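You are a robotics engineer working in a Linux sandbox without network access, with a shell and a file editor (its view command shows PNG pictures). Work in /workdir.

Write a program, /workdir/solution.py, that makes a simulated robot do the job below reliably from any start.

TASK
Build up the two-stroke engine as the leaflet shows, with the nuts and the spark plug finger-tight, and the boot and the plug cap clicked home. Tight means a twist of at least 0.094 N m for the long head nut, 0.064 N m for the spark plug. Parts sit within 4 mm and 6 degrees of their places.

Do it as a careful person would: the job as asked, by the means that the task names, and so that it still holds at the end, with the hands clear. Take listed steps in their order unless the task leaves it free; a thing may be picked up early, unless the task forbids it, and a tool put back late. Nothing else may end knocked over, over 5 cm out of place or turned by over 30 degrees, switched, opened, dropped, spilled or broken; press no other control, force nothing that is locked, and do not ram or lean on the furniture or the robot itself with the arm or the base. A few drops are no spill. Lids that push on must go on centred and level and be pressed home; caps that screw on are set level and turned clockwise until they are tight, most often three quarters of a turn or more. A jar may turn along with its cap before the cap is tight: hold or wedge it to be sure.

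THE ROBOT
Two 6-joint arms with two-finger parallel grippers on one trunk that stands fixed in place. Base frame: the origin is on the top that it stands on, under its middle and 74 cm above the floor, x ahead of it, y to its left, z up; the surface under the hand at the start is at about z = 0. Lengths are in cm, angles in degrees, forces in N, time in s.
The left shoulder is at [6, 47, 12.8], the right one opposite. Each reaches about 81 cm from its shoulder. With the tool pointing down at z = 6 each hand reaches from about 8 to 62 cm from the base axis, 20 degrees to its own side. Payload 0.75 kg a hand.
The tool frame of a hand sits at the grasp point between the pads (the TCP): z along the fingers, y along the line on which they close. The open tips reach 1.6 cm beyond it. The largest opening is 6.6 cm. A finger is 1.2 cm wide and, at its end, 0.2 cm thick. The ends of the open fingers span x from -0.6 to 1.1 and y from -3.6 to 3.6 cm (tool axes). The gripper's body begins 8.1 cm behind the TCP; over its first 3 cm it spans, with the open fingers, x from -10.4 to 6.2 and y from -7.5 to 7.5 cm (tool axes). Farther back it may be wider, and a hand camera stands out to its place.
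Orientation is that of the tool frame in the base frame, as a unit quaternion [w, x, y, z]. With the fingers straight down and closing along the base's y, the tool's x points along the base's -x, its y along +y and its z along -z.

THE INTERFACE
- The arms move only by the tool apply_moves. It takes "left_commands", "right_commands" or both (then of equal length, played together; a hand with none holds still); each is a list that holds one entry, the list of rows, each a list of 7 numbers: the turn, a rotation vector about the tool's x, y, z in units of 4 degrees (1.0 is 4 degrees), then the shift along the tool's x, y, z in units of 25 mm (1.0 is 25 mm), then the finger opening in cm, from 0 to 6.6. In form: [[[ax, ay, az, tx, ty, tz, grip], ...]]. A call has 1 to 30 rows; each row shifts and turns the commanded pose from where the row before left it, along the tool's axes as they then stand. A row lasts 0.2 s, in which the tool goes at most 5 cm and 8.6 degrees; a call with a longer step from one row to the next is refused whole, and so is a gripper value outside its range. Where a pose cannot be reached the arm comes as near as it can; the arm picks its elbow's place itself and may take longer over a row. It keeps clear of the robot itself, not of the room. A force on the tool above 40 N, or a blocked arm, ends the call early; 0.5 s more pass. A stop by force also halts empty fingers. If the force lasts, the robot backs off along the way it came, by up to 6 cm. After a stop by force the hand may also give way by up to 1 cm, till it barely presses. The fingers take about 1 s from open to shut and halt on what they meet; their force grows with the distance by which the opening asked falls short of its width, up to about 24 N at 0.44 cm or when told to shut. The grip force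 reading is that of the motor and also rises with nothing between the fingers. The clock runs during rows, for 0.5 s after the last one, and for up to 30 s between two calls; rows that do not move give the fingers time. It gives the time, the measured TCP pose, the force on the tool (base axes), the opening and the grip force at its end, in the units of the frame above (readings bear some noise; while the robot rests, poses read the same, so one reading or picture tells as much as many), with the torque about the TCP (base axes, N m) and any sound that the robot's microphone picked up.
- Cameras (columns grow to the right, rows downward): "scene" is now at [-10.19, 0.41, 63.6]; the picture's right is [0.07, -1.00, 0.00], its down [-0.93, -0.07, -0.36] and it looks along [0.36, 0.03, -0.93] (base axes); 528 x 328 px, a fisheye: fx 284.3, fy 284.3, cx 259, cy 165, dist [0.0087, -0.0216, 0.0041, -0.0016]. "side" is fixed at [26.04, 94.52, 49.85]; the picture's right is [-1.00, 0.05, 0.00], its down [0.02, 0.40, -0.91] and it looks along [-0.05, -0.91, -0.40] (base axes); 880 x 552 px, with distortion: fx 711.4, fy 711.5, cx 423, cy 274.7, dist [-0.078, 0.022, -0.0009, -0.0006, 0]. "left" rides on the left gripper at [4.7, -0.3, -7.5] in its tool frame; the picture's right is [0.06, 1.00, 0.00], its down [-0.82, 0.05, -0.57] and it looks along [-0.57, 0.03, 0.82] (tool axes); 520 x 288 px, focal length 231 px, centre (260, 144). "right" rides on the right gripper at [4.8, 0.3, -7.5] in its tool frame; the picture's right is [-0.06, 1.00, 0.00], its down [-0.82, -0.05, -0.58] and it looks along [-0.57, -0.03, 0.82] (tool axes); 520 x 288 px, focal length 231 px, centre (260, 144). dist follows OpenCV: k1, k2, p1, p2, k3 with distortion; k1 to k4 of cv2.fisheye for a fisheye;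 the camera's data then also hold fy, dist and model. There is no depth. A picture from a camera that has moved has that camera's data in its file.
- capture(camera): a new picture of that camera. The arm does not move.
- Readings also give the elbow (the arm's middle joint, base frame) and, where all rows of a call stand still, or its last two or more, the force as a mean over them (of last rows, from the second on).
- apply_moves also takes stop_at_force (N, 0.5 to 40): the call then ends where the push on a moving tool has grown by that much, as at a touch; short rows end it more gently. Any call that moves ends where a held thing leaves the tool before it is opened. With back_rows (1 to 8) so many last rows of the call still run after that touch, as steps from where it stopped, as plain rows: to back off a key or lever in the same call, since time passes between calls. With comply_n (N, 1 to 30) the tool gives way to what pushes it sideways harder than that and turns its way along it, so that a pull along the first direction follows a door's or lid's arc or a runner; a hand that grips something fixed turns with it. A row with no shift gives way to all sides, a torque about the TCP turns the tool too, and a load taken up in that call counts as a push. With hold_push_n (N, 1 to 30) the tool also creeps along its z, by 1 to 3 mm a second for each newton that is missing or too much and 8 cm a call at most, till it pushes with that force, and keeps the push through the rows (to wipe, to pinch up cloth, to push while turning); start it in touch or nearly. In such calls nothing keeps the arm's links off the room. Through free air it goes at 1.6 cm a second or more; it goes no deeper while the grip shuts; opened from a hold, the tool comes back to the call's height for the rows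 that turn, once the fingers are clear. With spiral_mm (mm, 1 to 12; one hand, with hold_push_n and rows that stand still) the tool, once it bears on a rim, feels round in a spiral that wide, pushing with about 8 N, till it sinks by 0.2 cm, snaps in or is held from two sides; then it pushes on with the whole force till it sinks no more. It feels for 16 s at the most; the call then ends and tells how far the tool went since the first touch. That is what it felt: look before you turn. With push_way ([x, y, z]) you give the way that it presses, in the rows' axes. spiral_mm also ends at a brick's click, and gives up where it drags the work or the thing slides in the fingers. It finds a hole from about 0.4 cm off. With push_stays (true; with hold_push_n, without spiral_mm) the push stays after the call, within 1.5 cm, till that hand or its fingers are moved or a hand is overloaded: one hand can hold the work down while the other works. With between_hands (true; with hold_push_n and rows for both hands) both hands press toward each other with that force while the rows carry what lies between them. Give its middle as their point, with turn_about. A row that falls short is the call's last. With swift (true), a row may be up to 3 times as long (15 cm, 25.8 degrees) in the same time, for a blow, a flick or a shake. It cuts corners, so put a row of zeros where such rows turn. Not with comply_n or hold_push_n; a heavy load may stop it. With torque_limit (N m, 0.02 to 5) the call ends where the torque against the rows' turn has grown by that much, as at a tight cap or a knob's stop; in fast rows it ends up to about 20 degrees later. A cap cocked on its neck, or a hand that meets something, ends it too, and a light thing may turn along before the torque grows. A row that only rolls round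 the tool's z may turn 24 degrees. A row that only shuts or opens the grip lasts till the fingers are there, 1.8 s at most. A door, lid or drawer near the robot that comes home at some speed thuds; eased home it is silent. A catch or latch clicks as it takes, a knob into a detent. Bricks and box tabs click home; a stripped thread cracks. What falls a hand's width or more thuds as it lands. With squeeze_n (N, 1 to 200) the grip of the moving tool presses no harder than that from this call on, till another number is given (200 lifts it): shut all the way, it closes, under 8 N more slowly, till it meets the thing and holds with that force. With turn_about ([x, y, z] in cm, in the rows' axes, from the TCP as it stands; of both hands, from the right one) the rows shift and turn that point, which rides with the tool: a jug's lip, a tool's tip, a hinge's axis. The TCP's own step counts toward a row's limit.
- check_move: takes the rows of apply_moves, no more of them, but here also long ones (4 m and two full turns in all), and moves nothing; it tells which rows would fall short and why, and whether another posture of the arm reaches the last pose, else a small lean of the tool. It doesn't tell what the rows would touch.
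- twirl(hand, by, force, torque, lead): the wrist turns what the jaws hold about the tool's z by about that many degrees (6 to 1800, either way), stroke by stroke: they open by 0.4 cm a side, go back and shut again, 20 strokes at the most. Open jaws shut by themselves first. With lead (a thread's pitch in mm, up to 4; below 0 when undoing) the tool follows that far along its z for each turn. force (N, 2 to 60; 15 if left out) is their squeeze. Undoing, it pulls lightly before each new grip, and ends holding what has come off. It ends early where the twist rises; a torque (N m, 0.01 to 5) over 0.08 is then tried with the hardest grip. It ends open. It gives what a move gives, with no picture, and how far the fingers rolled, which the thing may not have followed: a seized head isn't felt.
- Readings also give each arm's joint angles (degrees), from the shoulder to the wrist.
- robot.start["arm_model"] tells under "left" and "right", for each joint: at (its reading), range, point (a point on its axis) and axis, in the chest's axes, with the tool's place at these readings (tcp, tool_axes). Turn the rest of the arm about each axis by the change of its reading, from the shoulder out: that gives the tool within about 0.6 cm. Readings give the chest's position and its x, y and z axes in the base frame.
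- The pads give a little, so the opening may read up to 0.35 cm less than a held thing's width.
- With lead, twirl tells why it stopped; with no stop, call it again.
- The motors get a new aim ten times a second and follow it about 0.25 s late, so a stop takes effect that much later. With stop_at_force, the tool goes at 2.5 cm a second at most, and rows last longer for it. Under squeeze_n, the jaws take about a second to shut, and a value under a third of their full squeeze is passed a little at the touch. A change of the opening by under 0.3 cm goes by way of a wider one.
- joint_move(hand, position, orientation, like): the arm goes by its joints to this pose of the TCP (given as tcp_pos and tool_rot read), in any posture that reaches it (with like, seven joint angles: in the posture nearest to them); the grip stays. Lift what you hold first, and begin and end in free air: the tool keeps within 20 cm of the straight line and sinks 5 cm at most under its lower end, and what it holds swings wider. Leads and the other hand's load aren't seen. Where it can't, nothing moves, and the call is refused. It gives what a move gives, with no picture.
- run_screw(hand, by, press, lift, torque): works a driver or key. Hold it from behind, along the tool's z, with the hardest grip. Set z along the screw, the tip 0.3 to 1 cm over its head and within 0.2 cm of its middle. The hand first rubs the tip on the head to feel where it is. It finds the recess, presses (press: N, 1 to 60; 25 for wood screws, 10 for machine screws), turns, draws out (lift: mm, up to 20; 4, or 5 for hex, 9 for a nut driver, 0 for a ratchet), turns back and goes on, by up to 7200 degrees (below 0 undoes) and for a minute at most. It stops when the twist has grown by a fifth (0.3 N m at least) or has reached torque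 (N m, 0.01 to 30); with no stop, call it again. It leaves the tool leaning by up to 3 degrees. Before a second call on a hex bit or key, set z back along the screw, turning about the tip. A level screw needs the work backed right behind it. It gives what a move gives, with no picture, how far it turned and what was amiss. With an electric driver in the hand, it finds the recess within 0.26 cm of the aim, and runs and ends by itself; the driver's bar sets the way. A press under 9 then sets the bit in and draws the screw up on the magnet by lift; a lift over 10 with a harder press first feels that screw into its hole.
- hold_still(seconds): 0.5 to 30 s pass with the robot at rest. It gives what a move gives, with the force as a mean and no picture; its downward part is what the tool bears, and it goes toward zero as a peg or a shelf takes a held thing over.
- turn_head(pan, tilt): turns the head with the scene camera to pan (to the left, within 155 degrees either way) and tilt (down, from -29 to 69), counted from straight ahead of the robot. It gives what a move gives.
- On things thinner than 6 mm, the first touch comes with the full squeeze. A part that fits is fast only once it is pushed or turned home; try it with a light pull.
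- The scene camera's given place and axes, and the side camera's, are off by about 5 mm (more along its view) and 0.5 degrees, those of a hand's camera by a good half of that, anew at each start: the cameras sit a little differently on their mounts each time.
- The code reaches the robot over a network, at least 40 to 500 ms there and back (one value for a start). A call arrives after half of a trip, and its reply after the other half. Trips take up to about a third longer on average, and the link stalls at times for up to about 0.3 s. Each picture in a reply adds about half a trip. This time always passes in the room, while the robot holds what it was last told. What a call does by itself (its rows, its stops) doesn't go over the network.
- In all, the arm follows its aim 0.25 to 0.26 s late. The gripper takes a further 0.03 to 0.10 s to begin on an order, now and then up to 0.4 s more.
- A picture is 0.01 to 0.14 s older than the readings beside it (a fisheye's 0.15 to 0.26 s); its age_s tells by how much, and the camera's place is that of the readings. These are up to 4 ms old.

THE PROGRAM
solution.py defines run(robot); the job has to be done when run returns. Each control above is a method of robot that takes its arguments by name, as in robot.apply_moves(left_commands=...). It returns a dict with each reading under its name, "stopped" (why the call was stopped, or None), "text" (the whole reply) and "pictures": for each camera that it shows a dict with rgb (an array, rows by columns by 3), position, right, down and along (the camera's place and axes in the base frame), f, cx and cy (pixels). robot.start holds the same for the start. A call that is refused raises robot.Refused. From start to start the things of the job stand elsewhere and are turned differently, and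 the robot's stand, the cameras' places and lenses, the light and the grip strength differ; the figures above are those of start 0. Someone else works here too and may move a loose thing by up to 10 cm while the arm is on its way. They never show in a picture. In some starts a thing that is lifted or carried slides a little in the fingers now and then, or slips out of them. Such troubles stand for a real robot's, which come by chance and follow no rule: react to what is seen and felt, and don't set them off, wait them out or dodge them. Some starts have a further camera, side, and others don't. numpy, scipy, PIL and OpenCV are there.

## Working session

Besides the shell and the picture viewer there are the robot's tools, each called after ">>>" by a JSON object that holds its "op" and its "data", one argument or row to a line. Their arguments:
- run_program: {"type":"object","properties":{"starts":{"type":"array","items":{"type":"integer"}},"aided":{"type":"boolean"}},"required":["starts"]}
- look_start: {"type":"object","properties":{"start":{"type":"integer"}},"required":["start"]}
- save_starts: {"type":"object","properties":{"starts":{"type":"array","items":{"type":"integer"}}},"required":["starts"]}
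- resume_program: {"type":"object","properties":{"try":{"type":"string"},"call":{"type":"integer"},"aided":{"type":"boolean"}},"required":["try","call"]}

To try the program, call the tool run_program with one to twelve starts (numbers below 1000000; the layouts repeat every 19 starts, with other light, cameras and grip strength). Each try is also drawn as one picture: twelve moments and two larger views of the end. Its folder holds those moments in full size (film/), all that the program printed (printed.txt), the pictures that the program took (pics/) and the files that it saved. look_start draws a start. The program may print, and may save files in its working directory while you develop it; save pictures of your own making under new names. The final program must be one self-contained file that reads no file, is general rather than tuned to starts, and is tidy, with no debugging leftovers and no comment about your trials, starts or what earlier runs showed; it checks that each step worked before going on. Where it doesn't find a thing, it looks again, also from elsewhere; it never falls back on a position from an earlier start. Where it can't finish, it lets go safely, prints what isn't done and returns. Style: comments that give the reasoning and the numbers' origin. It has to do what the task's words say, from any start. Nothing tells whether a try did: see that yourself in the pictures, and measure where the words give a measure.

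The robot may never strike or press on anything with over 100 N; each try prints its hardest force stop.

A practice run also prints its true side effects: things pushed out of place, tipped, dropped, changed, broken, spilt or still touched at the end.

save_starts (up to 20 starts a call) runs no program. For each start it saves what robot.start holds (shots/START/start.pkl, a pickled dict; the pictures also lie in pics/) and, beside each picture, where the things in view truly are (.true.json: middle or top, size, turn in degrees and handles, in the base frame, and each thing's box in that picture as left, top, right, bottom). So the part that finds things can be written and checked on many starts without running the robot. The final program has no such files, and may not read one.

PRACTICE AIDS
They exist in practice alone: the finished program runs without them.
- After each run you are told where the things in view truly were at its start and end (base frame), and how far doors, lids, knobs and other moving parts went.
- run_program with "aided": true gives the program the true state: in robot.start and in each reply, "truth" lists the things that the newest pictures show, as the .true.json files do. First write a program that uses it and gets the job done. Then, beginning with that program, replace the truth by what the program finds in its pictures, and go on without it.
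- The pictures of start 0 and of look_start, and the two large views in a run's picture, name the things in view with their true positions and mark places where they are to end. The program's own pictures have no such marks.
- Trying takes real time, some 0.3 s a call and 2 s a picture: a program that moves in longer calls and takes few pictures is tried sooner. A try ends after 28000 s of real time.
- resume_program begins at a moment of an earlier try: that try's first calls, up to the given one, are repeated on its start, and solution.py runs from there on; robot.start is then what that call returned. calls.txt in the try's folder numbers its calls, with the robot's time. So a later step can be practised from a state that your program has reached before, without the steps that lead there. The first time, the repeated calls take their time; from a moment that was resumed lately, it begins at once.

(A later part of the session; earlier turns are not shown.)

```bash
cd /workdir; cat src/h_parts.py
```

```text
# ======================================================================================
# Finding the parts: whatever differs in colour from the table and the mat is tried against
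# each part's silhouettes in each way that it can lie, and the best are fitted by their edges.
# ======================================================================================

def hue(rgb):
    """Colour without brightness. It is a logarithm, so a camera's colour cast only shifts it."""
    logs = np.log(np.asarray(rgb, np.float32) + 8)
    return logs - logs.mean(-1, keepdims=True)


# The things' hues, less that of grey.
PAINTS = {paint: np.float32([red, -red - blue, blue]) for paint, (red, blue) in {
    "grey": (0, 0), "blue": (-0.34, 0.37), "red": (0.74, -0.46), "green": (-0.17, -0.05), "copper": (0.42, -0.46),
    "brass": (0.25, -0.39), "wood": (0.2, -0.23), "mat": (-0.16, 0.07)}.items()}


@functools.cache
def ways_to_lie(name):
    """The distinct rotations, but for a turn about the vertical, in which a part can lie, each
    with the degrees that it takes to tip it over. Standing as in the engine comes first."""
    faces = []
    for normal, tip in sorted(SHAPES[name].faces(), key=lambda face: face[0][2] > -0.999):
        if tip > 3 and all(angle(turn(yaw * Z) @ normal, other) > 12 for other, _ in faces for yaw in KINDS[name].turns):
            faces.append((normal, tip))
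    return [(swing(normal, -Z), tip) for normal, tip in faces]


def lying(scene, shape, R, at):
    """The pose in which a shape turned by R has its middle over at and touches the mat or table."""
    T = pose(at, R) @ pose(-shape.middle)
    return raised(T, scene.floor(at) - place(T, shape.points)[:, 2].min())


class Finder:
    """Looks for parts in some views, where they show things that aren't known yet."""

    def __init__(self, scene, views):
        self.scene, self.views, self.hue, self.odd = scene, views, {}, {}
        self.doubts = []    # places that need a closer look, each with the part that was taken to be there
        for view in views:
            view.T = scene.bench.T @ view.on_bench
            self.odd[view] = np.ones(view.size[::-1], np.float32)
            for shape, T in view.fingers:
                self.odd[view] *= 1 - cv2.dilate(view.cover(shape, T), None, iterations=3)
        self.explain(HOLDERS, scene.bench.T)
        self.explain(MAST, np.eye(4))
        for arm in scene.arms:
            self.explain(ARM_BASE, pose(arm.shoulder * (1, 1, 0)))
        scattered = [t for t in scene.things if t.name in SCATTERED and not t.built_in]
        for thing in scene.things:
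            if thing not in (scene.bench, *scattered):
                self.explain(thing.shape, thing.T)
        for view in views:
            self.compare(view)
        for thing in scattered:
            # Where the bare table shows in place of a part, the part has been moved.
            pixels = np.concatenate([self.odd[v][v.cover(thing.shape, inv(v.T) @ thing.T) > 0] for v in views])
            if pixels.sum() < -0.6 * len(pixels) - 30:
                say('  gone',thing.name,pixels.mean())
                scene.things.remove(thing)
            else:
                self.explain(thing.shape, thing.T)

    def compare(self, view):
        """Rate each pixel: 1 where it is unlike the mat or table that it should show, -1 where it
        is like it, and 0 where there is no telling. Each picture gives its own usual colours."""
        rays = view.rays(np.stack(np.meshgrid(*map(np.arange, view.size)), -1)) @ view.on_bench[:3, :3].T
        low, high = (view.on_bench[:2, 3] + rays[..., :2] * (view.on_bench[2, 3] - z) / np.maximum(-rays[..., 2:], 1e-3)
                     for z in (0, MAT_HIGH[2]))
        on_mat = [((p > MAT_LOW[:2]) & (p < MAT_HIGH[:2])).all(-1) for p in (low, high)]
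        rgb = cv2.GaussianBlur(view.rgb.astype(np.float32), (0, 0), 0.7)
        hues, light, odd, cast = hue(rgb), rgb.mean(2), np.zeros_like(self.odd[view]), 0
        for paint, area in (("mat", on_mat[1]), ("wood", (np.abs(low) < TABLE).all(-1) & ~on_mat[0] & ~on_mat[1])):
            area = (cv2.erode(area.astype(np.uint8), None) > 0) & (self.odd[view] > 0)
            if area.sum() > 500:
                usual, bright = np.median(hues[area], 0), np.median(light[area])
                cast = usual - PAINTS[paint]
                away = length(hues[area] - usual) / length(PAINTS[paint])
                # Steel mirrors the colour of what it stands on, but darker than its surroundings.
                around = cv2.medianBlur(np.where(area, light, bright).astype(np.uint8), 41)[area] + 1.0
                # Wood grain and stains stray a third of the way to grey, and a fifth in brightness.
                odd[area] = np.max([(away - 0.5) / 0.2, (0.73 - light[area] / around) / 0.1,
                                    (0.35 - light[area] / bright) / 0.1], 0).clip(-1, 1)
        self.hue[view], self.odd[view] = hues - cast, odd

    def explain(self, shape, T):
        for view in self.views:
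            self.odd[view] *= 1 - cv2.dilate(view.cover(shape, inv(view.T) @ T), None, iterations=2)

    def seeds(self, odd, radius, count):
        """Places where all views agree that there is something about so big."""
        spacing = 0.4
        p = table_points(self.scene, spacing)[0]
        shape, filled = (len(np.unique(p[:, 0])), -1), 0
        for height in (0, 0.7, 1.4):
            votes = np.zeros((2, len(p)))
            for view in self.views:
                Q = place(inv(view.T), p + height * Z)
                vote = sample(odd[view], view.project(Q))[:, 0] * (Q[:, 2] > 1) * np.minimum(1, 40 / length(Q))
                votes += vote.clip(0), -vote.clip(None, 0)
            filled = filled + np.clip((votes[0] - 1.5 * votes[1] - 0.6) / (votes.sum(0) + 0.5), 0, 1)
        filled = cv2.GaussianBlur(filled.reshape(shape), (0, 0), 0.35 * radius / spacing)
        peaks = (filled == cv2.dilate(filled, None, iterations=int(0.8 * radius / spacing) + 1)) & (filled > 0.15)
        return p[peaks.ravel()][np.argsort(-filled[peaks])[:count]]

    def best_views(self, at, radius):
        """Up to five views that show the place large and from different sides."""
        points, merit, chosen = at + np.array([(x, y, 0.5) for x, y in ring(radius / 2, 8)]), {}, []
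        for view in self.views:
            lines = sight_lines(self.scene, view, view.T, view.fingers, points, 90, 0.35)
            merit[view] = lines.any(1).mean() ** 2 / length(at - view.T[:3, 3])
        while len(chosen) < 5 and max(merit.values()) > 0.004:
            chosen.append(max(merit, key=merit.get))
            for view in merit:
                merit[view] *= min(1, 0.4 + angle(view.T[:3, 3] - at, chosen[-1].T[:3, 3] - at) / 40) * (view not in chosen)
        return chosen

    def silhouettes(self, name, odd, at, views):
        """Poses near at, for each way to lie and each turn, with the cm2 of odd pixels that each
        accounts for, less those of the usual ones that it would hide. The best come first."""
        shape, half, poses = SHAPES[name], 14, []
        # Only a look at its end tells which way up a nut stands; that is left till it is gripped.
        for R in (R for R, _ in ways_to_lie(name) if name != "nut" or R[2, 2] > -0.9):
            yaws = range(0, 360 // len(KINDS[name].turns) if abs(R[2, 2]) > 0.999 else 360, 15)
            poses += [lying(self.scene, shape, turn(yaw * Z) @ R, at) for yaw in yaws]
        steps = np.linspace(-1, 1, 13) * (0.5 * shape.radius + 0.5)
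        shifts = np.array([(x, y, self.scene.floor(at + (x, y, 0)) - self.scene.floor(at)) for x in steps for y in steps])
        areas, grid = 0, np.stack(np.meshgrid(*[np.arange(-half, half + 1)] * 2), -1).reshape(-1, 2)
        for view in views:
            # The silhouettes are drawn small, in cells of so many pixels.
            C, middle = inv(view.T), at + 0.6 * shape.radius * Z
            centre, Q = view.project(place(C, middle)), place(C, middle)
            cell = 1.25 * shape.radius / half * view.f[0] / Q[2]
            masks = np.zeros((len(poses), 2 * half + 1, 2 * half + 1), np.float32)
            for solid in shape.solids:
                corners = (view.project(np.array([place(C @ T, solid.points) for T in poses])) - centre) / cell + half
                for mask, points in zip(masks, np.int32(8 * corners)):
                    cv2.fillConvexPoly(mask, cv2.convexHull(points), 1, shift=3)
            windows = sample(cv2.GaussianBlur(odd[view], (0, 0), 0.4 * cell), view.project(place(C, middle + shifts))[:, None] + cell * grid)
            areas = areas + masks.reshape(len(poses), -1) @ windows[..., 0].T * (cell * length(Q) / view.f[0]) ** 2 / len(views)
        return sorted(((area.max(), pose(shifts[area.argmax()]) @ T) for area, T in zip(areas, poses)), key=lambda entry: -entry[0])

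    def fit(self, shape, T, views):
        """Fit a shape by its edges, starting from T. Returns the share of them found, and the pose."""
        scene, points = self.scene, place(T, shape.skin(0.5))
        others = [(t.shape, t.T) for t in scene.things if t is not scene.bench
                  and length(t.middle - T[:3, 3]) < 2 * t.shape.radius + 6] + [(HOLDERS, scene.bench.T)]
        # On the mat's edge, or against something else, a part may be tilted.
        uneven = np.ptp([scene.floor(points + d) for d in 0.8 * np.array([X, -X, Y, -Y])]) > 0 or any(
            cKDTree(place(To, other.skin(0.5))).query(points)[0].min() < 0.6 for other, To in others)
        doubt = spread(0.25 + 0.05 * shape.radius, 9 if uneven else 1.5, 0.5 if uneven else 0.1, 8)
        doubt = pivoted(doubt, T[:3, :3] @ shape.middle)
        rough, information = Outlines(views, shape, T, others, 70), np.linalg.inv(doubt)
        starts = search(lambda d, blur: rough.score(many_nudged(T, d), blur), doubt, 1200 if uneven else 400, 2, (2, 1.2, 0.7))
        fine = Outlines(views, shape, nudged(T, starts[0]), others, 250)
        fits = [nudged(T, refine(fine, T, d, information, (2, 1.5))[0]) for d in starts]
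        return max(((float(fine.score(fit, 0.7)), fit) for fit in fits), key=lambda entry: entry[0])

    def painted(self, view, paint):
        """The view's ratings, with the odd pixels of another paint counting against."""
        odd = self.odd[view].copy()
        gaps = {other: length(self.hue[view][odd > 0] - PAINTS[other]) for other in PAINTS}
        own = np.min([gaps[like] for like in ((paint, "wood", "mat") if paint == "grey" else (paint,))], 0)
        odd[odd > 0] *= np.where(own < np.min(list(gaps.values()), 0) + 0.1, 1, -0.3)
        return odd

    def best_pose(self, name, poses, views):
        """Fit the best two turns of each way to lie. Returns the best fit's merit and pose."""
        tried = []
        for area, T in poses:
            alike = [other for _, _, other in tried if angle(T[2, :3], other[2, :3]) < 10]
            if area > 0.7 * poses[0][0] and len(alike) < 2 + (name == "barrel") and len(tried) < 9 and all(
                    min(length(rotvec(other[:3, :3] @ turn(yaw * Z) @ T[:3, :3].T)) for yaw in KINDS[name].turns) > 35
                    and (T[2, 2] ** 2 > 0.5 or angle(T[:3, 2], other[:3, 2]) > 35) for other in alike):
                score, fit = self.fit(SHAPES[name], T, views)
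                # Parts are seldom upside down, and some look nearly the same that way.
                tried.append((score + 0.2 * (area / poses[0][0] - 1) + 0.05 * min(fit[2, 2], 0), fit, T))
        return max(tried, key=lambda entry: entry[0])[:2]

    def find(self, name, count):
        """Up to so many parts of that name, which are added to the scene."""
        shape, candidates, fits, things = SHAPES[name], [], [], []
        odd = {view: self.painted(view, shape.solids[0].paint) for view in self.views}
        usual = ConvexHull(shape.points).area / 4    # a convex body's mean silhouette
        for at in self.seeds(odd, shape.radius, count + 3):
            views = self.best_views(at, shape.radius)
            if len(views) > 1:
                candidates.append((self.silhouettes(name, odd, at, views), views))
        for poses, views in sorted(candidates, key=lambda entry: -entry[0][0][0]):
            fill = min(poses[0][0] / usual, 1)
            if fill > 0.15 and sum(merit > 0.3 + 0.3 * fill for merit, *_ in fits) < count:
                score, T = self.best_pose(name, poses, views)
                fits.append((score + 0.3 * fill * (score > 0.1), T, sum(length((v.T - T)[:3, 3]) < 27 for v in views) > 1))
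                say('  seed',name,place(T,shape.middle),'tilt',round(angle(T[:3,2],Z)),len(views),'fill %.2f score %.2f'%(fill,score),fits[-1][2])
        for merit, T, close in sorted(fits, key=lambda entry: -entry[0]):
            # Two things cannot be in one place.
            taken = any(t.shape.holds(place(inv(t.T) @ T, shape.middle)) for t in self.scene.things if t is not self.scene.bench)
            if len(things) < count and not taken:
                if merit > 0.3:
                    things.append(self.scene.add(name, shape, T, pivoted(spread(0.2, 3, 0.2, 4), T[:3, :3] @ shape.middle)))
                    self.explain(shape, T)
                # A clear find has a merit of 0.55 to 0.9; what doesn't stand upright is easily misread.
                if not close and (merit < 0.55 or T[2, 2] < 0.9):
                    self.doubts.append((place(T, shape.middle), things[-1] if merit > 0.3 else None))
        return things


def find_parts(scene, views, name=None):
    """Find those of the scattered parts that aren't known, and one of the given name, looking
    closer wherever there is doubt. Returns the views with the closer ones added."""
    for last in (False, False, False, True):
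        finder = Finder(scene, views)
        missing = Counter(SCATTERED) - Counter(t.name for t in scene.things)
        if name and not loose_parts(scene, name):
            missing[name] = max(missing[name], 1)
        for entry in missing.items():
            finder.find(*entry)
        if last or not finder.doubts:
            return views
        for at, _ in sorted(finder.doubts, key=lambda doubt: doubt[0][1]):
            views = survey(scene, at + np.c_[ring(1.5, 6), np.zeros(6)], views, 2, 18, 2)
        scene.things = [t for t in scene.things if t not in [thing for _, thing in finder.doubts]]


def loose_parts(scene, name):
    return [t for t in scene.things if t.name == name and not t.built_in]


def take_stock(scene):
    """Find the engine, calibrate both arms on it and find the parts."""
    for arm in scene.arms:
        arm.sync()
        arm.line(arm.parking, 4)
    views = [find_engine(scene)]
    # These are only expected; like all parts they are looked at before they are gripped.
    for name, at in HELD_READY:
        scene.add(name, SHAPES[name], scene.bench.T @ pose(at), spread(0.3, 0.5, 0.05, 2))
    for arm in scene.arms:
        views += calibrate(scene, arm)
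    scene.margin = 1.5
    points, free = table_points(scene, 3.0)
    find_parts(scene, survey(scene, points[free], views))


def seek(scene, name, near=None):
    """Look afresh for a part: round the place near first, then all over the table, at last from lower down."""
    (points, free), views = table_points(scene, 2.5), []
    for radius, distance, most in ((14, 30, 4), (np.inf, 33, 9), (np.inf, 23, 16))[near is None:]:
        around = free if near is None else free & (length((points - near)[:, :2]) < radius)
        views = survey(scene, points[around], views, 3, distance, most) if around.any() else views
        views = find_parts(scene, views, name) if views else views
        if loose_parts(scene, name):
            return
    raise Trouble("it is nowhere to be seen")


def make_out(scene, arm, part, slack, enough):
    """Look at a part from where the arm is and, if that doesn't bear it out, from two more sides.
    Returns the view that does, or None."""
    rim = place(part.T, np.c_[ring(part.shape.high[0], 6), np.full(6, part.shape.high[2] + 0.2)])
    for arm in itertools.chain([arm] * bool(arm), tour(scene, rim, sides=2, distance=20, most=2)):
        view = scene.look(arm, {part: pivoted(slack, part.T[:3, :3] @ part.shape.middle)})
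        say('  make_out',part.name,round(view.scores[part],2),part.middle,tru(part))
        if view.scores[part] > enough:
            return view
    return None


def right_way_round(view, nut):
    """A nut is open at one end only. If the view shows an end, see whether it has a dark hole
    in its middle, and turn the nut's pose round if that is not as believed."""
    line = unit(place(inv(nut.T), view.T[:3, 3]) - nut.shape.middle)
    if abs(line[2]) > 0.5:
        end = nut.shape.high[2] * (line[2] > 0)
        inner, outer = (np.median(sample(view.tone, view.project(place(inv(view.T) @ nut.T, np.c_[ring(r), np.full(24, end)]))))
                        for r in (0.15, 0.48))
        say('  nut end',line[2].round(2),inner,outer)
        if (inner < 0.85 * outer) == (line[2] > 0):
            nut.value = nut.T @ pose(2 * nut.shape.middle, turn(180 * X))


def look_into(scene, nut):
    """Look at one end of a lying nut, from as low and as straight on as an arm can."""
    rooms = [Room(scene, arm, alone=True) for arm in scene.arms]
    for (aside, tilt), distance, end, room in itertools.product(
            ((0, 30), (20, 30), (-20, 30), (0, 15), (35, 35), (-35, 35), (0, -75)), (16, 23), (0, 180), rooms):
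        arm, T = room.arm, viewpoint(nut.middle, bearing(nut.T[:, 2]) + end + aside, tilt, distance)
        q = arm.joints(T)
        if (leeway(q) > 3 and room.clearance(q[None], WIDE)[0] > 1.5
                and sight_lines(scene, arm.lens, T @ arm.mount.value, [], nut.middle[None], 30, 0).any()):
            arm.grip = WIDE
            scene.go(arm, T)
            view = scene.look(arm, {nut: pivoted(spread(0.3, 3, 0.1, 8), nut.T[:3, :3] @ nut.shape.middle)})
            say('  look_into',view.scores[nut],nut.middle,nut.T[:3,2],tru(nut))
            if view.scores[nut] > 0.25:
                return right_way_round(view, nut)
```

```bash
cd /workdir; cat src/i_hands.py
```

```text
# ======================================================================================
# Choosing a grip. It must do both where the part lies and at its seat; if none does, the
# part is first set down in another way or place, and gripped anew.
# ======================================================================================

def grip_poses(height, closings, leans):
    """The tool in a part's frame, for each direction for the jaws to close in and each lean about it."""
    T = np.tile(pose(height * Z), (len(closings), len(leans), 1, 1))
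    T[..., :3, :3] = about(Z, np.array(closings)[:, None] - 90) @ about(Y, np.array(leans)) @ DOWN
    return T.reshape(-1, 4, 4) @ pose(-PINCH)


def grips_on(part):
    """All grips on a part, and its width in each. On a round part one of them closes level."""
    level = bearing(np.cross(part.T[2, :3], Z))
    sets = [(grip_poses(height, np.array(closings) + level * (closings is ROUND), range(-180, 180, 5)), width)
            for height, width, closings in KINDS[part.name].grips]
    return np.vstack([grips for grips, _ in sets]), np.concatenate([np.full(len(grips), width) for grips, width in sets])


def backed(T, distance):
    """The tool drawn back half upward and half along its fingers."""
    T = np.array(T)
    T[..., :3, 3] += distance * unit(Z - T[..., :3, 2])
    return T


def screwed(T, axis, degrees):
    """T turned clockwise about the vertical through the point axis."""
    return pose(axis, turn(-degrees * Z)) @ pose(-axis) @ T


def tips_lift(scene, T):
    """How far the tool must be raised for the closed fingertips to stay 2 mm over the mat or table."""
    tips = np.array([(x, y, 1.6) for x in (-0.11, 0.87) for y in (-0.5, 0.5)]) @ np.swapaxes(T[..., :3, :3], -1, -2)
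    tips = tips + T[..., None, :3, 3]
    return np.maximum(scene.floor(tips) + 0.2 - tips[..., 2], 0).max(-1)


class Site:
    """Poses that a part may have at its seat or else on the table, and what it costs each arm to hold it
    in each of them by each grip. At first only reach counts; check() adds what the hand would come near."""

    def __init__(self, scene, rooms, part, poses, grips, widths, seated=False):
        self.rooms, self.part, self.poses, self.seated, kind = rooms, part, poses, seated, KINDS[part.name]
        upward = np.einsum("ni,gij->ngj", poses[:, 2, :3], grips[:, :3, :3])
        usable = (upward[..., 2] < (0.2 if seated else -0.4)) & (np.abs(upward[..., 1]) < 0.4)
        n, g = np.nonzero(usable)
        # With a round part many pairs of pose and grip come to the same; they share one entry.
        marks = ((poses[n] @ grips[g]).reshape(-1, 16) @ scene.rng.normal(size=16)).round(10)
        _, first, entries = np.unique(marks, return_index=True, return_inverse=True)
        self.entry = np.full(usable.shape, -1)
        self.entry[n, g], n, g = entries, n[first], g[first]
        tools, upward, self.widths = poses[n] @ grips[g], upward[n, g], widths[g]
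        if seated:
            # The camera looks along the part's axis at a lean of 29 degrees, which shows best where it
            # is sideways. A slim part should be seen a little from the side, too, to show its tilt.
            lean, slim = np.degrees(np.arctan2(upward[:, 0], -upward[:, 2])), part.shape.high[2] > 2.5 * part.shape.high[0]
            cost = np.abs(np.abs(lean - 29) - (15 if slim else 4)) / 12 + np.maximum(np.abs(lean) - 60, 0) / 5
            low = raised(tools, kind.let_go)
            self.way = [low, backed(low, 3), raised(tools, kind.entry + 1.5), raised(tools, (kind.entry + kind.let_go) / 2)]
            self.way += [screwed(low, poses[0, :3, 3], FIRST_TURN + 5)] * bool(kind.pitch)
        else:
            lift = tips_lift(scene, tools)
            tools[:, 2, 3] += lift
            over_floor = (tools[:, 2, :3] @ HAND_CORNERS[:, :3].T - HAND_CORNERS[:, 3]).min(1) + tools[:, 2, 3] - scene.floor(tools[:, :3, 3])
            cost = np.where((lift < 0.56) & (over_floor > -0.1), 5 * lift + 8 * (lift > 0.3) + 6 * np.abs(upward[:, 1]), np.inf)
            self.way = [tools, backed(tools, 1), backed(tools, 3), backed(tools, 6), raised(tools, 5)]
        # After a mishap chance has a say, so that the next try is a different one.
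        self.cost = np.full((2, len(tools) + 1), np.inf)
        for costs, arm in zip(self.cost, scene.arms):
            q = arm.joints(self.way)
            spare = leeway(q).min(0) * (np.ptp(q, axis=0).max(-1) < 90)
            costs[:-1] = np.where(spare > 0.5, cost + 8 / np.clip(spare, 0.5, 20) + scene.mishaps * scene.rng.random(len(tools)), np.inf)
        self.openings = {}

    def costs(self, n=slice(None)):
        """By arm, pose and grip."""
        return self.cost[:, self.entry[n]]

    def check(self, a, n, g):
        """Add the cost of the narrowest gap for one arm, pose and grip. Returns the whole cost."""
        k, room = self.entry[n, g], self.rooms[a]
        if (a, k) not in self.openings:
            tools = np.array([way[k] for way in self.way])
            q = room.arm.joints(tools)

            def gap(opening, slim):
                hand = hand_at(opening)
                own = [self.part.shape.tree.query(place(inv(self.poses[n]) @ T, hand[:, :3]), distance_upper_bound=1.2)[0] - slim * hand[:, 3]
                       for T in ([raised(tools[0], -KINDS[self.part.name].let_go)] if self.seated else tools[:3])]
                # The part itself and its seat are known more exactly than the rest.
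                return round(min(np.min(own) + 0.3, room.clearance(q, opening, enough=0.6, slim=slim).min() + 0.2 * self.seated, 0.6), 1)
            openings = np.unique(np.minimum(self.widths[k] + np.array((0.8, 1.3) if self.seated else (0.7, 1.2, 2.4)), WIDE))
            # In a tight spot the hand may do with less than its usual allowance, at a price.
            for slim, price in ((1, 0), (0.4, 10)):
                widest, self.openings[a, k] = max((gap(opening, slim), opening) for opening in openings)
                if widest > 0.05:
                    break
            self.cost[a, k] += price + 8 * (0.6 - widest) if widest > 0.05 else np.inf
        return self.cost[a, k]

    def opening(self, a, n, g):
        return self.openings[a, self.entry[n, g]]


def resting_places(scene, room, part):
    """Poses in which the part lies firmly on level, free spots, and a cost for how easily each tips."""
    (p, free), foot = table_points(scene, 2.0), min(part.shape.radius + 1, 5)
    free &= np.ptp([scene.floor(p + d) for d in foot * np.array([X, -X, Y, -Y])], axis=0) == 0
    gaps = room.tree.query(p + Z)[0] * free * (np.abs(p[:, :2] - (30, 0)) < (18, 48)).all(1)
    order = np.argsort(3 * scene.rng.random(len(p)) - np.minimum(gaps, foot + 8))
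    spots = thinned(p[order[gaps[order] > foot]] * (1, 1, 0), 18)[:9]
    # Of the sides that look the same, the one that is away from the hand comes to lie below.
    below, turns = part.value[2, :3] if part.hand else -part.T[2, :3], KINDS[part.name].turns
    ways = [(min((R @ turn(yaw * Z) for yaw in (ROUND if turns is HEX else turns)), key=lambda R: R[2] @ below), tip)
            for R, tip in ways_to_lie(part.name) if tip > 7 and R[2, 2] > -0.9]
    options = [(lying(scene, part.shape, turn(yaw * Z) @ R, at), 20 / tip) for R, tip in ways for yaw in range(0, 360, 30) for at in spots]
    options = [(T, cost) for T, cost in options if room.tree.query(place(T, part.shape.skin(1.0)))[0].min() > 1.2]
    return np.reshape([T for T, _ in options], (-1, 4, 4)), np.array([cost for _, cost in options])


@dataclass
class Move:
    arm: Arm
    grip: np.ndarray    # the tool in the part's frame
    width: float
    goal: np.ndarray    # the part's pose at the end
    final: bool         # whether that is its seat
    take: float         # the jaws' openings before and after
    leave: float


def plan_move(scene, part, seat, regrip=False):
    """The best next move for a part that lies somewhere or is held. With regrip it is to be set down."""
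    kind, rooms = KINDS[part.name], [Room(scene, arm, [part], True) for arm in scene.arms]
    site = functools.partial(Site, scene, rooms, part)
    ends = np.array([spun(seat, yaw) for yaw in (ROUND if kind.pitch else kind.turns)])
    grips, widths = (inv(part.value)[None], np.array([part.hand.width])) if part.hand else grips_on(part)
    here = None if part.hand else site(part.T[None], grips, widths)
    holding = np.where([arm is part.hand for arm in scene.arms], 0, np.inf)[:, None, None]

    def cheapest(there, after, check_after):
        """The cost and move from here to there. after() gives what each pose costs from there on, and
        check_after checks this for one pose. Only what looks cheapest so far gets checked."""
        best, patience = (np.inf, None), 600
        while patience > 0:
            total = (here.costs() if here else holding) + there.costs() + after()[:, None]
            a, n, g = np.unravel_index(total.argmin(), total.shape)
            if total[a, n, g] >= best[0] - 0.4:
                break
            cost = here.check(a, 0, g) if here else 0
            cost += there.check(a, n, g) if cost < np.inf else 0
            cost += check_after(n) if cost < np.inf else 0
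            if cost < best[0]:
                best = cost, Move(scene.arms[a], grips[g], widths[g], there.poses[n], there.seated,
                                  here and here.opening(a, 0, g), there.opening(a, n, g))
            patience -= 8 if best[1] else 1
        return best
    end = site(ends, grips, widths, True)
    options = [] if regrip else [cheapest(end, lambda: np.zeros(len(ends)), lambda n: 0)]
    poses, unsteady = resting_places(scene, rooms[0], part) if regrip or options[0][0] > 12 else ((), ())
    if len(poses):
        stage = again = site(poses, grips, widths)
        if part.hand:
            again, end = site(poses, *grips_on(part)), site(ends, *grips_on(part), True)
        # Where even the next grip would not reach the seat, it is best to get the part more upright.
        detour = 30 + np.degrees(np.arccos(poses[:, 2, 2].clip(-1, 1))) / 6

        def after():
            return np.minimum((again.costs() + end.costs().min(1, keepdims=True)).min((0, 2)), detour) + unsteady + 6

        def check_after(n):
            for _ in range(12):
                finish = end.costs()
                second = again.costs(n) + finish.min(1)
                a, g = np.unravel_index(second.argmin(), second.shape)
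                cost = again.check(a, n, g) + end.check(a, finish[a, :, g].argmin(), g) if second[a, g] < detour[n] else np.inf
                if cost < second[a, g] + 3 or second[a, g] >= detour[n]:
                    break
            return min(cost, detour[n]) + unsteady[n] + 6
        options.append(cheapest(stage, after, check_after))
    move = min(options, key=lambda option: option[0], default=(0, None))[1]
    if move is None:
        raise Trouble("no grip can be found")
    say('plan',part.name,move.arm.side,np.array([o[0] for o in options]),'lean %.0f'%np.degrees(np.arctan2(move.grip[2,0],-move.grip[2,2])),'final',move.final,np.array([move.take or 0,move.leave]),'' if move.final else (move.goal[:3,3],round(angle(move.goal[:3,2],Z))))
    return move


# ======================================================================================
# Picking a part up and setting it down.
# ======================================================================================

def approach(scene, part, move):
    """Bring the open hand close over the part, looking twice. False if the part turns out to lie
    differently, so that the grip must be chosen anew."""
    arm, planned = move.arm, part.T @ move.grip
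    arm.grip = move.take
    scene.go(arm, backed(planned, 6))
    for last in (False, True):
        q = arm.q
        # From so close a part shows 45 % or more of its outline, and an empty place under 30 %.
        view = make_out(scene, arm, part, spread(0.6, 3, 0.2, 10), 0.15 if part.made_sure else 0.35)
        if view is None:
            scene.things.remove(part)
            raise Trouble("it is not where it was")
        if part.name == "nut" and last:
            right_way_round(view, part)
        change = offset(part.T @ move.grip, planned)
        if travel(q, arm.q) > 1 or length(change[:3]) > 0.6 or length(change[3:]) > 7:
            part.made_sure = True
            return False
        if not last:
            arm.line(backed(part.T @ move.grip, 2), 1.2)
    return True


def pick(scene, part, move, height):
    """Close the hand that stands over the part on it, and lift it by height."""
    arm, T = move.arm, part.T @ move.grip
    T, part.made_sure = raised(T, tips_lift(scene, T)), False
    arm.line(raised(T, 0.3), 0.7)
    arm.settle(T, PINCH, (0.08, 0.08, 0.06 if part.shape.high[2] < 1 else 0.12, 1, 1, 1))
    if place(part.T, part.shape.points)[:, 2].max() < scene.floor(part.middle) + 0.6:
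        # A flat part on the table can only be had with the fingertips on the table.
        arm.line(raised(T, -0.4), 0.3, push=down(1))
    arm.grip = 0
    arm.send([arm.aim] * 3)
    say('  width',arm.width,arm.reply[arm.side+'_grasp_force'],'of',move.width,arm.gap(T,PINCH))
    # The pads give by up to 0.35 cm.
    if not -0.4 < arm.width - move.width < 0.25:
        raise Trouble(f"the jaws closed to {arm.width} cm")
    # The jaws have centred the part and turned it square to the pads.
    held = inv(arm.tool()) @ part.T
    pinch = held @ move.grip @ pose(PINCH)
    held = pose(pinch[:3, 3] * (1, 0, 1), swing(pinch[:3, 1], Y)) @ pose(-pinch[:3, 3]) @ held
    part.reset(held, pivoted(np.diag([0.08, 0.03, 0.08, 0.8, 1.5, 0.8]) ** 2, PINCH - held[:3, 3]))
    part.hand, part.clicked, arm.load = arm, False, part
    arm.line(raised(arm.tool(), height), 0.8)
    watch(scene, part)


def watch(scene, part):
    """Look at the held part, which tells whether it has slid in the fingers. Returns its score."""
    if part.hand.width < 0.4:
        raise Trouble("it has slipped out")
    score = scene.look(part.hand).scores[part]
    say('  in hand',round(score,2),part.middle,round(angle(part.T[:3,2],Z),1),tru(part),'w',part.hand.width)
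    return score


def let_go(scene, part, T, doubt, opening):
    """Ease off, open the jaws and draw back. The part is expected to end at T."""
    arm = part.hand
    arm.follow([arm.q], push=down(0))
    arm.load, arm.grip, part.hand = None, opening, None
    part.reset(T, pivoted(doubt, T[:3, :3] @ part.shape.middle))
    arm.follow([arm.q], push=down(0))
    arm.line(backed(arm.tool(), 3), 0.8)


def set_down(scene, part, move):
    """Put the held part on the table, pressing just enough to be sure that it is there."""
    arm = part.hand

    def tool(height):
        T = move.goal @ inv(part.value)
        return raised(T, tips_lift(scene, T) + height)
    scene.go(arm, tool(4), 3)
    watch(scene, part)
    arm.line(tool(0.6), 0.7)
    arm.settle(tool(0.5), PINCH, (0.4, 0.4, 0.2, 1, 1, 3), 3)
    arm.line(tool(-0.25), 0.25, push=down(1))
    let_go(scene, part, pose((part.T - move.goal)[:3, 3] * (1, 1, 0)) @ move.goal, spread(0.2, 2, 0.1, 3), move.leave)
    v=scene.look(arm, {part: pivoted(spread(0.5, 3, 0.2, 8), part.T[:3, :3] @ part.shape.middle)})
    say('  set down',round(v.scores[part],2),part.middle,round(angle(part.T[:3,2],Z),1),tru(part,4))


def over_seat(part, seat):
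    return length((part.T - seat)[:2, 3]) < 2.5 and (part.T - seat)[2, 3] > -1.5


def fetch(scene, part, seat, regrip):
    """Get the part into a hand by a grip that will do at its seat. Returns that last move."""
    if part.name == "nut" and not part.hand and abs(part.T[2, 2]) < 0.7:
        look_into(scene, part)
    for _ in range(12):
        regrip = regrip and part.hand is not None
        move = plan_move(scene, part, seat, regrip)
        if part.hand and move.final:
            return move
        if part.hand:
            set_down(scene, part, move)
        elif approach(scene, part, move):
            # A part that sits badly at its seat has to come off the studs again.
            pick(scene, part, move, max((seat - part.T)[2, 3] + KINDS[part.name].entry + 1.5, 1) if over_seat(part, seat) else 5)
    raise Trouble("it cannot be got into a useful grip")
```

```bash
cd /workdir; cat src/j_mating.py src/k_run.py
```

```text
# ======================================================================================
# Building a part in. The holes leave under a millimetre of play, about as much as the hand
# misses by, so a part is offered gently, and offered again if it does not go in.
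# ======================================================================================

FIRST_TURN = 40    # degrees that a thread is started by before the hand lets go


class Mating:
    """Brings a held part onto its seat. seat() gives that pose, which gets better with each look."""

    def __init__(self, scene, part, seat, move):
        self.scene, self.part, self.arm, self.kind = scene, part, part.hand, KINDS[part.name]
        self.seat, self.turn, self.opening = seat, inv(seat()) @ move.goal, move.leave
        self.aside = np.zeros(6)
        self.tolerance = np.array([self.kind.play / 2] * 2 + [0.12, 0.8, 0.8, 0.5 if len(self.kind.turns) < 3 else 4])

    def tool(self, height):
        return nudged(raised(self.seat() @ self.turn, height), self.aside) @ inv(self.part.value)

    def height(self):
        return (self.part.T - self.seat())[2, 3]

    def aim(self, height, failures):
        """Hold the part just over height. After two failures the aim spirals out from the middle."""
        radius = 0.035 * max(failures - 1, 0)
        self.aside = radius * np.r_[turn(137.5 * failures * Z)[:, 0], 0, 0, 4 * (-1) ** failures]
        e=self.arm.settle(self.tool(height + 0.3), self.part.value[:3, 3], self.tolerance)
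        say('  aim',failures,-e)

    def dip(self, height, push):
        """A short way down, by as few joints as will do."""
        self.arm.step(self.tool(height), self.part.value[:3, 3], self.tolerance * (1, 1, 2, 1.5, 1.5, 1.5), push=down(push))

    def lift_off(self, height, failures):
        self.arm.line(self.tool(height + 0.4), 0.5, push=down(0))
        if failures % 2 == 0 or self.kind.pitch:
            self.part.loosen(spread(0.03, 1))
            watch(self.scene, self.part)

    def lower(self):
        """Down to where the part is let go; wherever it is held up on the way, it is offered anew."""
        kind, level, held_up, failures = self.kind, self.kind.entry, True, 0
        while failures < 14:
            if held_up:
                self.aim(level, failures)
            # The arm presses with about 8 N for each cm that it falls short, so it goes in short stages.
            bottom = max(level - (0.5 if held_up else 1.7), kind.let_go)
            for push in (0, min(2 + failures / 2, 8)):
                if held_up:
                    self.dip(bottom, push)
                else:
                    self.arm.line(self.tool(bottom), 0.5, push=down(push))
                say('  lower',round(bottom,2),push,offset(self.part.T,self.seat()@self.turn))
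                if self.height() < bottom + 0.2:
                    break
            level, held_up = min(self.height(), kind.entry), self.height() >= bottom + 0.2
            # If it keeps stopping just short, that is the seat and the height is misjudged.
            if self.part.clicked or level < kind.let_go + min(0.2 + 0.1 * failures, 0.5, (kind.entry - kind.let_go) / 2.5):
                return
            if held_up:
                failures += 1
                self.lift_off(level, failures)
            else:
                self.aside = np.zeros(6)
        raise Trouble("it does not go on")

    def click(self):
        """Press ever harder till the click is heard; that takes 3 to 10 N."""
        for push in (4, 7, 10, 14, 18):
            if not self.part.clicked:
                self.arm.line(self.tool(min(self.height(), 0.1) - 0.3), 0.5, push=down(push))
                say('  press',push,offset(self.part.T,self.seat()@self.turn),self.part.clicked)
        if not self.part.clicked:
            raise Trouble("it does not click home")

    def start_thread(self):
        """Set the part on, turn it a little, and try with a light pull whether the thread has caught."""
        arm, kind = self.arm, self.kind
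        for failures in range(8):
            self.aim(kind.entry, failures)
            self.dip(kind.let_go - 0.15, 0)
            say('  set on',offset(self.part.T,self.seat()@self.turn))
            if self.height() < kind.let_go + 0.5:
                turns = np.linspace(0, FIRST_TURN, 9)[1:]
                arm.follow(arm.joints([screwed(arm.tool(), self.part.T[:3, 3], a) for a in turns]), push=down(4))
                before = self.height()
                arm.line(raised(arm.tool(), 0.5), 0.25, push=down(0))
                say('  pulled',round(before,2),round(self.height()-before,2))
                if self.height() < before + 0.22:
                    self.part.turned = FIRST_TURN
                    return
            self.lift_off(kind.entry, failures)
        raise Trouble("its thread does not catch")

    def run(self):
        scene, part, kind = self.scene, self.part, self.kind
        scene.go(self.arm, self.tool(kind.entry + 1.5), 3)
        score = watch(scene, part)
        self.arm.line(self.tool(kind.entry + 0.5), 0.5)
        part.loosen(spread(0.02, 0.3))
        if max(score, watch(scene, part)) < 0.25:
            raise Trouble("how it lies in the fingers cannot be made out")
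        if kind.pitch:
            self.start_thread()
            T = raised(spun(self.seat(), bearing((inv(self.seat()) @ part.T)[:, 0])), kind.let_go)
        else:
            self.lower()
            T = self.seat() @ self.turn
        if kind.clicks:
            self.click()
        part.built_in = True
        let_go(scene, part, T, spread(0.06, 0.5, 0.05, 1), self.opening)


def check_seated(scene, arm, part, seat):
    """See that a part sits at its seat, within three quarters of the task's 4 mm and 6 degrees."""
    kind = KINDS[part.name]
    view = make_out(scene, arm, part, spread(0.15, 3, 0.4, 15 if kind.pitch else 2), 0.3)
    gap, tilt = (part.T - seat())[:3, 3], angle(part.T[:3, 2], seat()[:3, 2])
    say('  seated',gap,round(tilt,1),tru(part))
    if "gasket" in part.name and (arm or view):
        return    # it was let go on the studs; if it hangs on them, the next part takes it down
    if view is None and not (part.clicked or part.turned):
        scene.things.remove(part)
        raise Trouble("it is not at its seat")
    sits = length(gap[:2]) < 0.3 and abs(gap[2] - kind.let_go * bool(kind.pitch)) < 0.3 and tilt < 4.5
    if not (part.clicked or part.turned or sits and not kind.clicks):
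        part.built_in = False
        raise Trouble("it does not sit right")


def plan_strokes(scene, part):
    """The arm and lean that can turn a part furthest at a stroke, and the directions of the jaws
    at that stroke's start and end."""
    (height, width, _), closings, best = KINDS[part.name].grips[0], np.arange(0, -360, -5), (0, None)

    def longest(fine, smooth):
        runs = [(next(n for n in range(73) if n == 72 or not fine[(i + n) % 72] or n and not smooth[(i + n) % 72]), i) for i in range(72)]
        return max(runs)

    def merit(count, lean):
        return (5 * count - 5) // 60 * 60 + 200 - 2.5 * abs(lean) + count / 10 + 20 * scene.mishaps * luck if count > 18 else 0
    rooms = [Room(scene, arm, [part], True) for arm in scene.arms]
    for lean, room in itertools.product((0, -8, 8, -15, 15, -22, 22, -30, 30, -40, 40), rooms):
        tools, luck = pose(part.T[:3, 3]) @ grip_poses(height, closings, [lean]), scene.rng.random()
        q = room.arm.joints(tools)
        fine = (leeway(q) > 1) & (leeway(room.arm.joints(backed(tools, 2.5))) > -1)
        smooth = np.abs(q - np.roll(q, 1, 0)).max(1) < 25
        if merit(longest(fine, smooth)[0], lean) > best[0]:
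            fine &= room.clearance(q, width + 1.4, enough=0.5) > 0.05
            count, i = longest(fine, smooth)
            if merit(count, lean) > best[0]:
                best = merit(count, lean), (room.arm, lean, closings[i], closings[i] - 5 * count + 5)
    if best[1] is None:
        raise Trouble("no arm can turn it")
    return best[1]


def screw_home(scene, part, seat):
    """Turn a nut or the plug clockwise, stroke by stroke, till it is tight. Most of the way goes quickly,
    in a grip so light that it would slip before it did harm; the end goes slowly, in the full grip."""
    kind = KINDS[part.name]
    (height, width, closings), needed = kind.grips[0], 360 * kind.let_go / kind.pitch
    arm, lean, first, last = plan_strokes(scene, part)
    same, pace = 5 if closings is ROUND else 60, 21 - 0.4 * abs(lean)    # degrees: between like grips; a row
    say('screw',part.name,arm.side,lean,first,last)

    def tools(closings):
        over = kind.let_go * max(1 - part.turned / needed, 0)
        return pose(seat()[:3, 3] + over * Z) @ grip_poses(height, closings, [lean])

    def stroke(start, end, step, grip, push, **options):
        """The first row only works the jaws."""
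        path = arm.joints(tools(np.linspace(start, end, 2 + int(abs(end - start) / step))[1:]))
        ways, arm.grip = np.sign(np.diff(path, axis=0, prepend=[arm.q])), grip
        return arm.send([arm.aim] + [q + arm.lead(q, way, down(push)) for q, way in zip(path, ways)], swift=True, **options)
    at = first - (first - bearing(part.T[:, 0]) - 30) % same
    arm.grip = width + 1.4
    scene.go(arm, backed(tools([at])[0], 2.5))
    scene.look(arm, {part: None})
    arm.line(raised(tools([at])[0], 0.2), 0.7)
    arm.settle(tools([at])[0], PINCH, np.array([0.08, 0.08, 0.15, 1, 1, 3]), 2)
    stops, free, most = 0, True, max(needed, part.turned) + 720
    while stops < 2:
        if part.turned > most:
            raise Trouble("it does not get tight")
        if at - last < 30:
            at, back = at + (first - at) // same * same, at
            stroke(back, at, 1.2 * pace, width + 1.4, 0)
        # The twist rises by 0.015 N m a degree once the part is seated, and a stop comes 0.25 s late.
        # The second stop, at a crawl, makes sure of the first.
        quick = free and part.turned < needed - 200
        end, step = (at - (needed - 150 - part.turned), pace) if quick else (at - 30, 2) if stops else (last, 5)
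        free = stroke(at, max(end, last), step, width - 0.3 if quick else 0, 3, torque_limit=1.4 * kind.tight)
        if not quick and arm.width < width - 0.4:
            part.turned = 0
            raise Trouble("the jaws find nothing to turn")
        moved = (at - bearing(arm.tool()[:, 1]) + 15) % 360 - 15
        at, part.turned, part.value = at - moved, part.turned + moved, spun(part.T, -moved)
        stops = 0 if free or quick else stops + 1
        say('  turn',quick,free,round(moved),round(part.turned),'w',arm.width,'T',np.array(arm.reply[arm.side+'_ft_torque']),tru(part))
    arm.follow([arm.q], push=down(0))
    arm.jaws(width + 1.4)
    arm.line(backed(arm.tool(), 2.5), 0.8)
    part.reset(spun(seat(), bearing((inv(seat()) @ part.T)[:, 0])), spread(0.06, 0.5, 0.05, 8))
    # Tight after too few turns may mean a crossed thread, and then the part stands too high.
    seen = make_out(scene, arm, part, spread(0.1, 2, 0.3, 15), 0.3 if part.turned < 0.75 * needed else -1)
    say('  tight',round(part.turned),(part.T-seat())[:3,3],tru(part))
    if part.turned < 0.75 * needed and (seen is None or (part.T - seat())[2, 3] > 0.3):
        raise Trouble("it is stuck before it is home")


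# ======================================================================================
# The job, in the leaflet's order.
# ======================================================================================

STEPS = ([(name, (0, 0)) for name in ("reed block", "boot", "green gasket", "barrel", "copper gasket", "head")]
         + [(name, stud) for name in ("washer", "nut") for stud in STUDS] + [("spark plug", (0, 0)), ("plug cap", (0, 0))])


def recover(scene, part, seat):
    """After a mishap, find out whether the part is still held, and draw the working hand clear."""
    scene.mishaps += 1
    reply = scene.robot.hold_still(seconds=1)
    for arm in scene.arms:
        arm.note(reply)
        if arm.load and arm.width < 0.4:
            # What slips out over its seat has most likely slid down onto it.
            T, part.built_in = part.T, over_seat(part, seat())
            arm.load = part.hand = None
            part.reset(spun(seat(), bearing(T[:, 0])) if part.built_in else T, spread(0.1, 1, 0.1, 3))
            if not part.built_in:
                scene.things.remove(part)
        if arm.load and part.clicked:
            part.built_in = True
            let_go(scene, part, spun(seat(), bearing(part.T[:, 0])), spread(0.06, 0.5, 0.05, 1), arm.width + 1)
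        elif arm.load:
            way_out = (seat() - part.T)[2, 3] + KINDS[part.name].entry + 1.5 if over_seat(part, seat()) else 6 - part.middle[2]
            arm.line(raised(arm.tool(), max(way_out, 0)), 0.5, push=down(0))
        elif not scene.parked(arm):
            arm.jaws(max(arm.width + 1.2, arm.grip))
            if Room(scene, arm).clearance(arm.q[None], arm.grip)[0] < 1.5:
                arm.line(backed(arm.tool(), 3), 0.8, push=down(0))


def build_in(scene, name, stud):
    """One step of the leaflet, tried up to eight times."""
    kind, part, scene.mishaps = KINDS[name], None, 0
    base = next(t for t in scene.things if t.name == kind.on)

    def seat():
        # Nothing on the engine is tilted, so only the place is taken from the part below.
        return pose(place(base.T, np.add(kind.seat, (*stud, 0))), scene.crankcase.T[:3, :3])
    for attempt in range(8):
        try:
            if part not in scene.things:
                if not loose_parts(scene, name):
                    seek(scene, name, part and part.middle)
                part = loose_parts(scene, name)[0]
            arm = None
            if not part.built_in:
                # A fresh grip often helps, but flat parts are hard to get off the table again.
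                move = fetch(scene, part, seat(), attempt % 2 == 0 and attempt > 0 and part.shape.high[2] > 1)
                arm = move.arm
                Mating(scene, part, seat, move).run()
            check_seated(scene, arm, part, seat)
            if kind.pitch:
                screw_home(scene, part, seat)
            return
        except Exception as trouble:    # also a refused call or a fit that breaks down: another try may do
            print(f"{name}: {trouble}")
            mishap(trouble)
            with contextlib.suppress(Trouble, scene.robot.Refused):
                recover(scene, part, seat)
    raise Trouble(f"the {name} could not be built in")


def clear_away(scene):
    """Set down whatever is still held, and take the hands out of the way."""
    for arm in sorted(scene.arms, key=scene.parked):
        with contextlib.suppress(Trouble, scene.robot.Refused):
            if arm.load:
                set_down(scene, arm.load, plan_move(scene, arm.load, scene.crankcase.T, regrip=True))
            scene.park(arm)


def run(robot):
    scene, steps = Scene(robot), list(STEPS)
    try:
        take_stock(scene)
        while steps:
            build_in(scene, *steps[0])
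            del steps[0]
        print("The engine is built up.")
    except (Trouble, robot.Refused) as trouble:
        print(f"Stopped, because {trouble}. Not built in: {', '.join(name for name, _ in steps)}.")
    if scene.crankcase:
        clear_away(scene)
```

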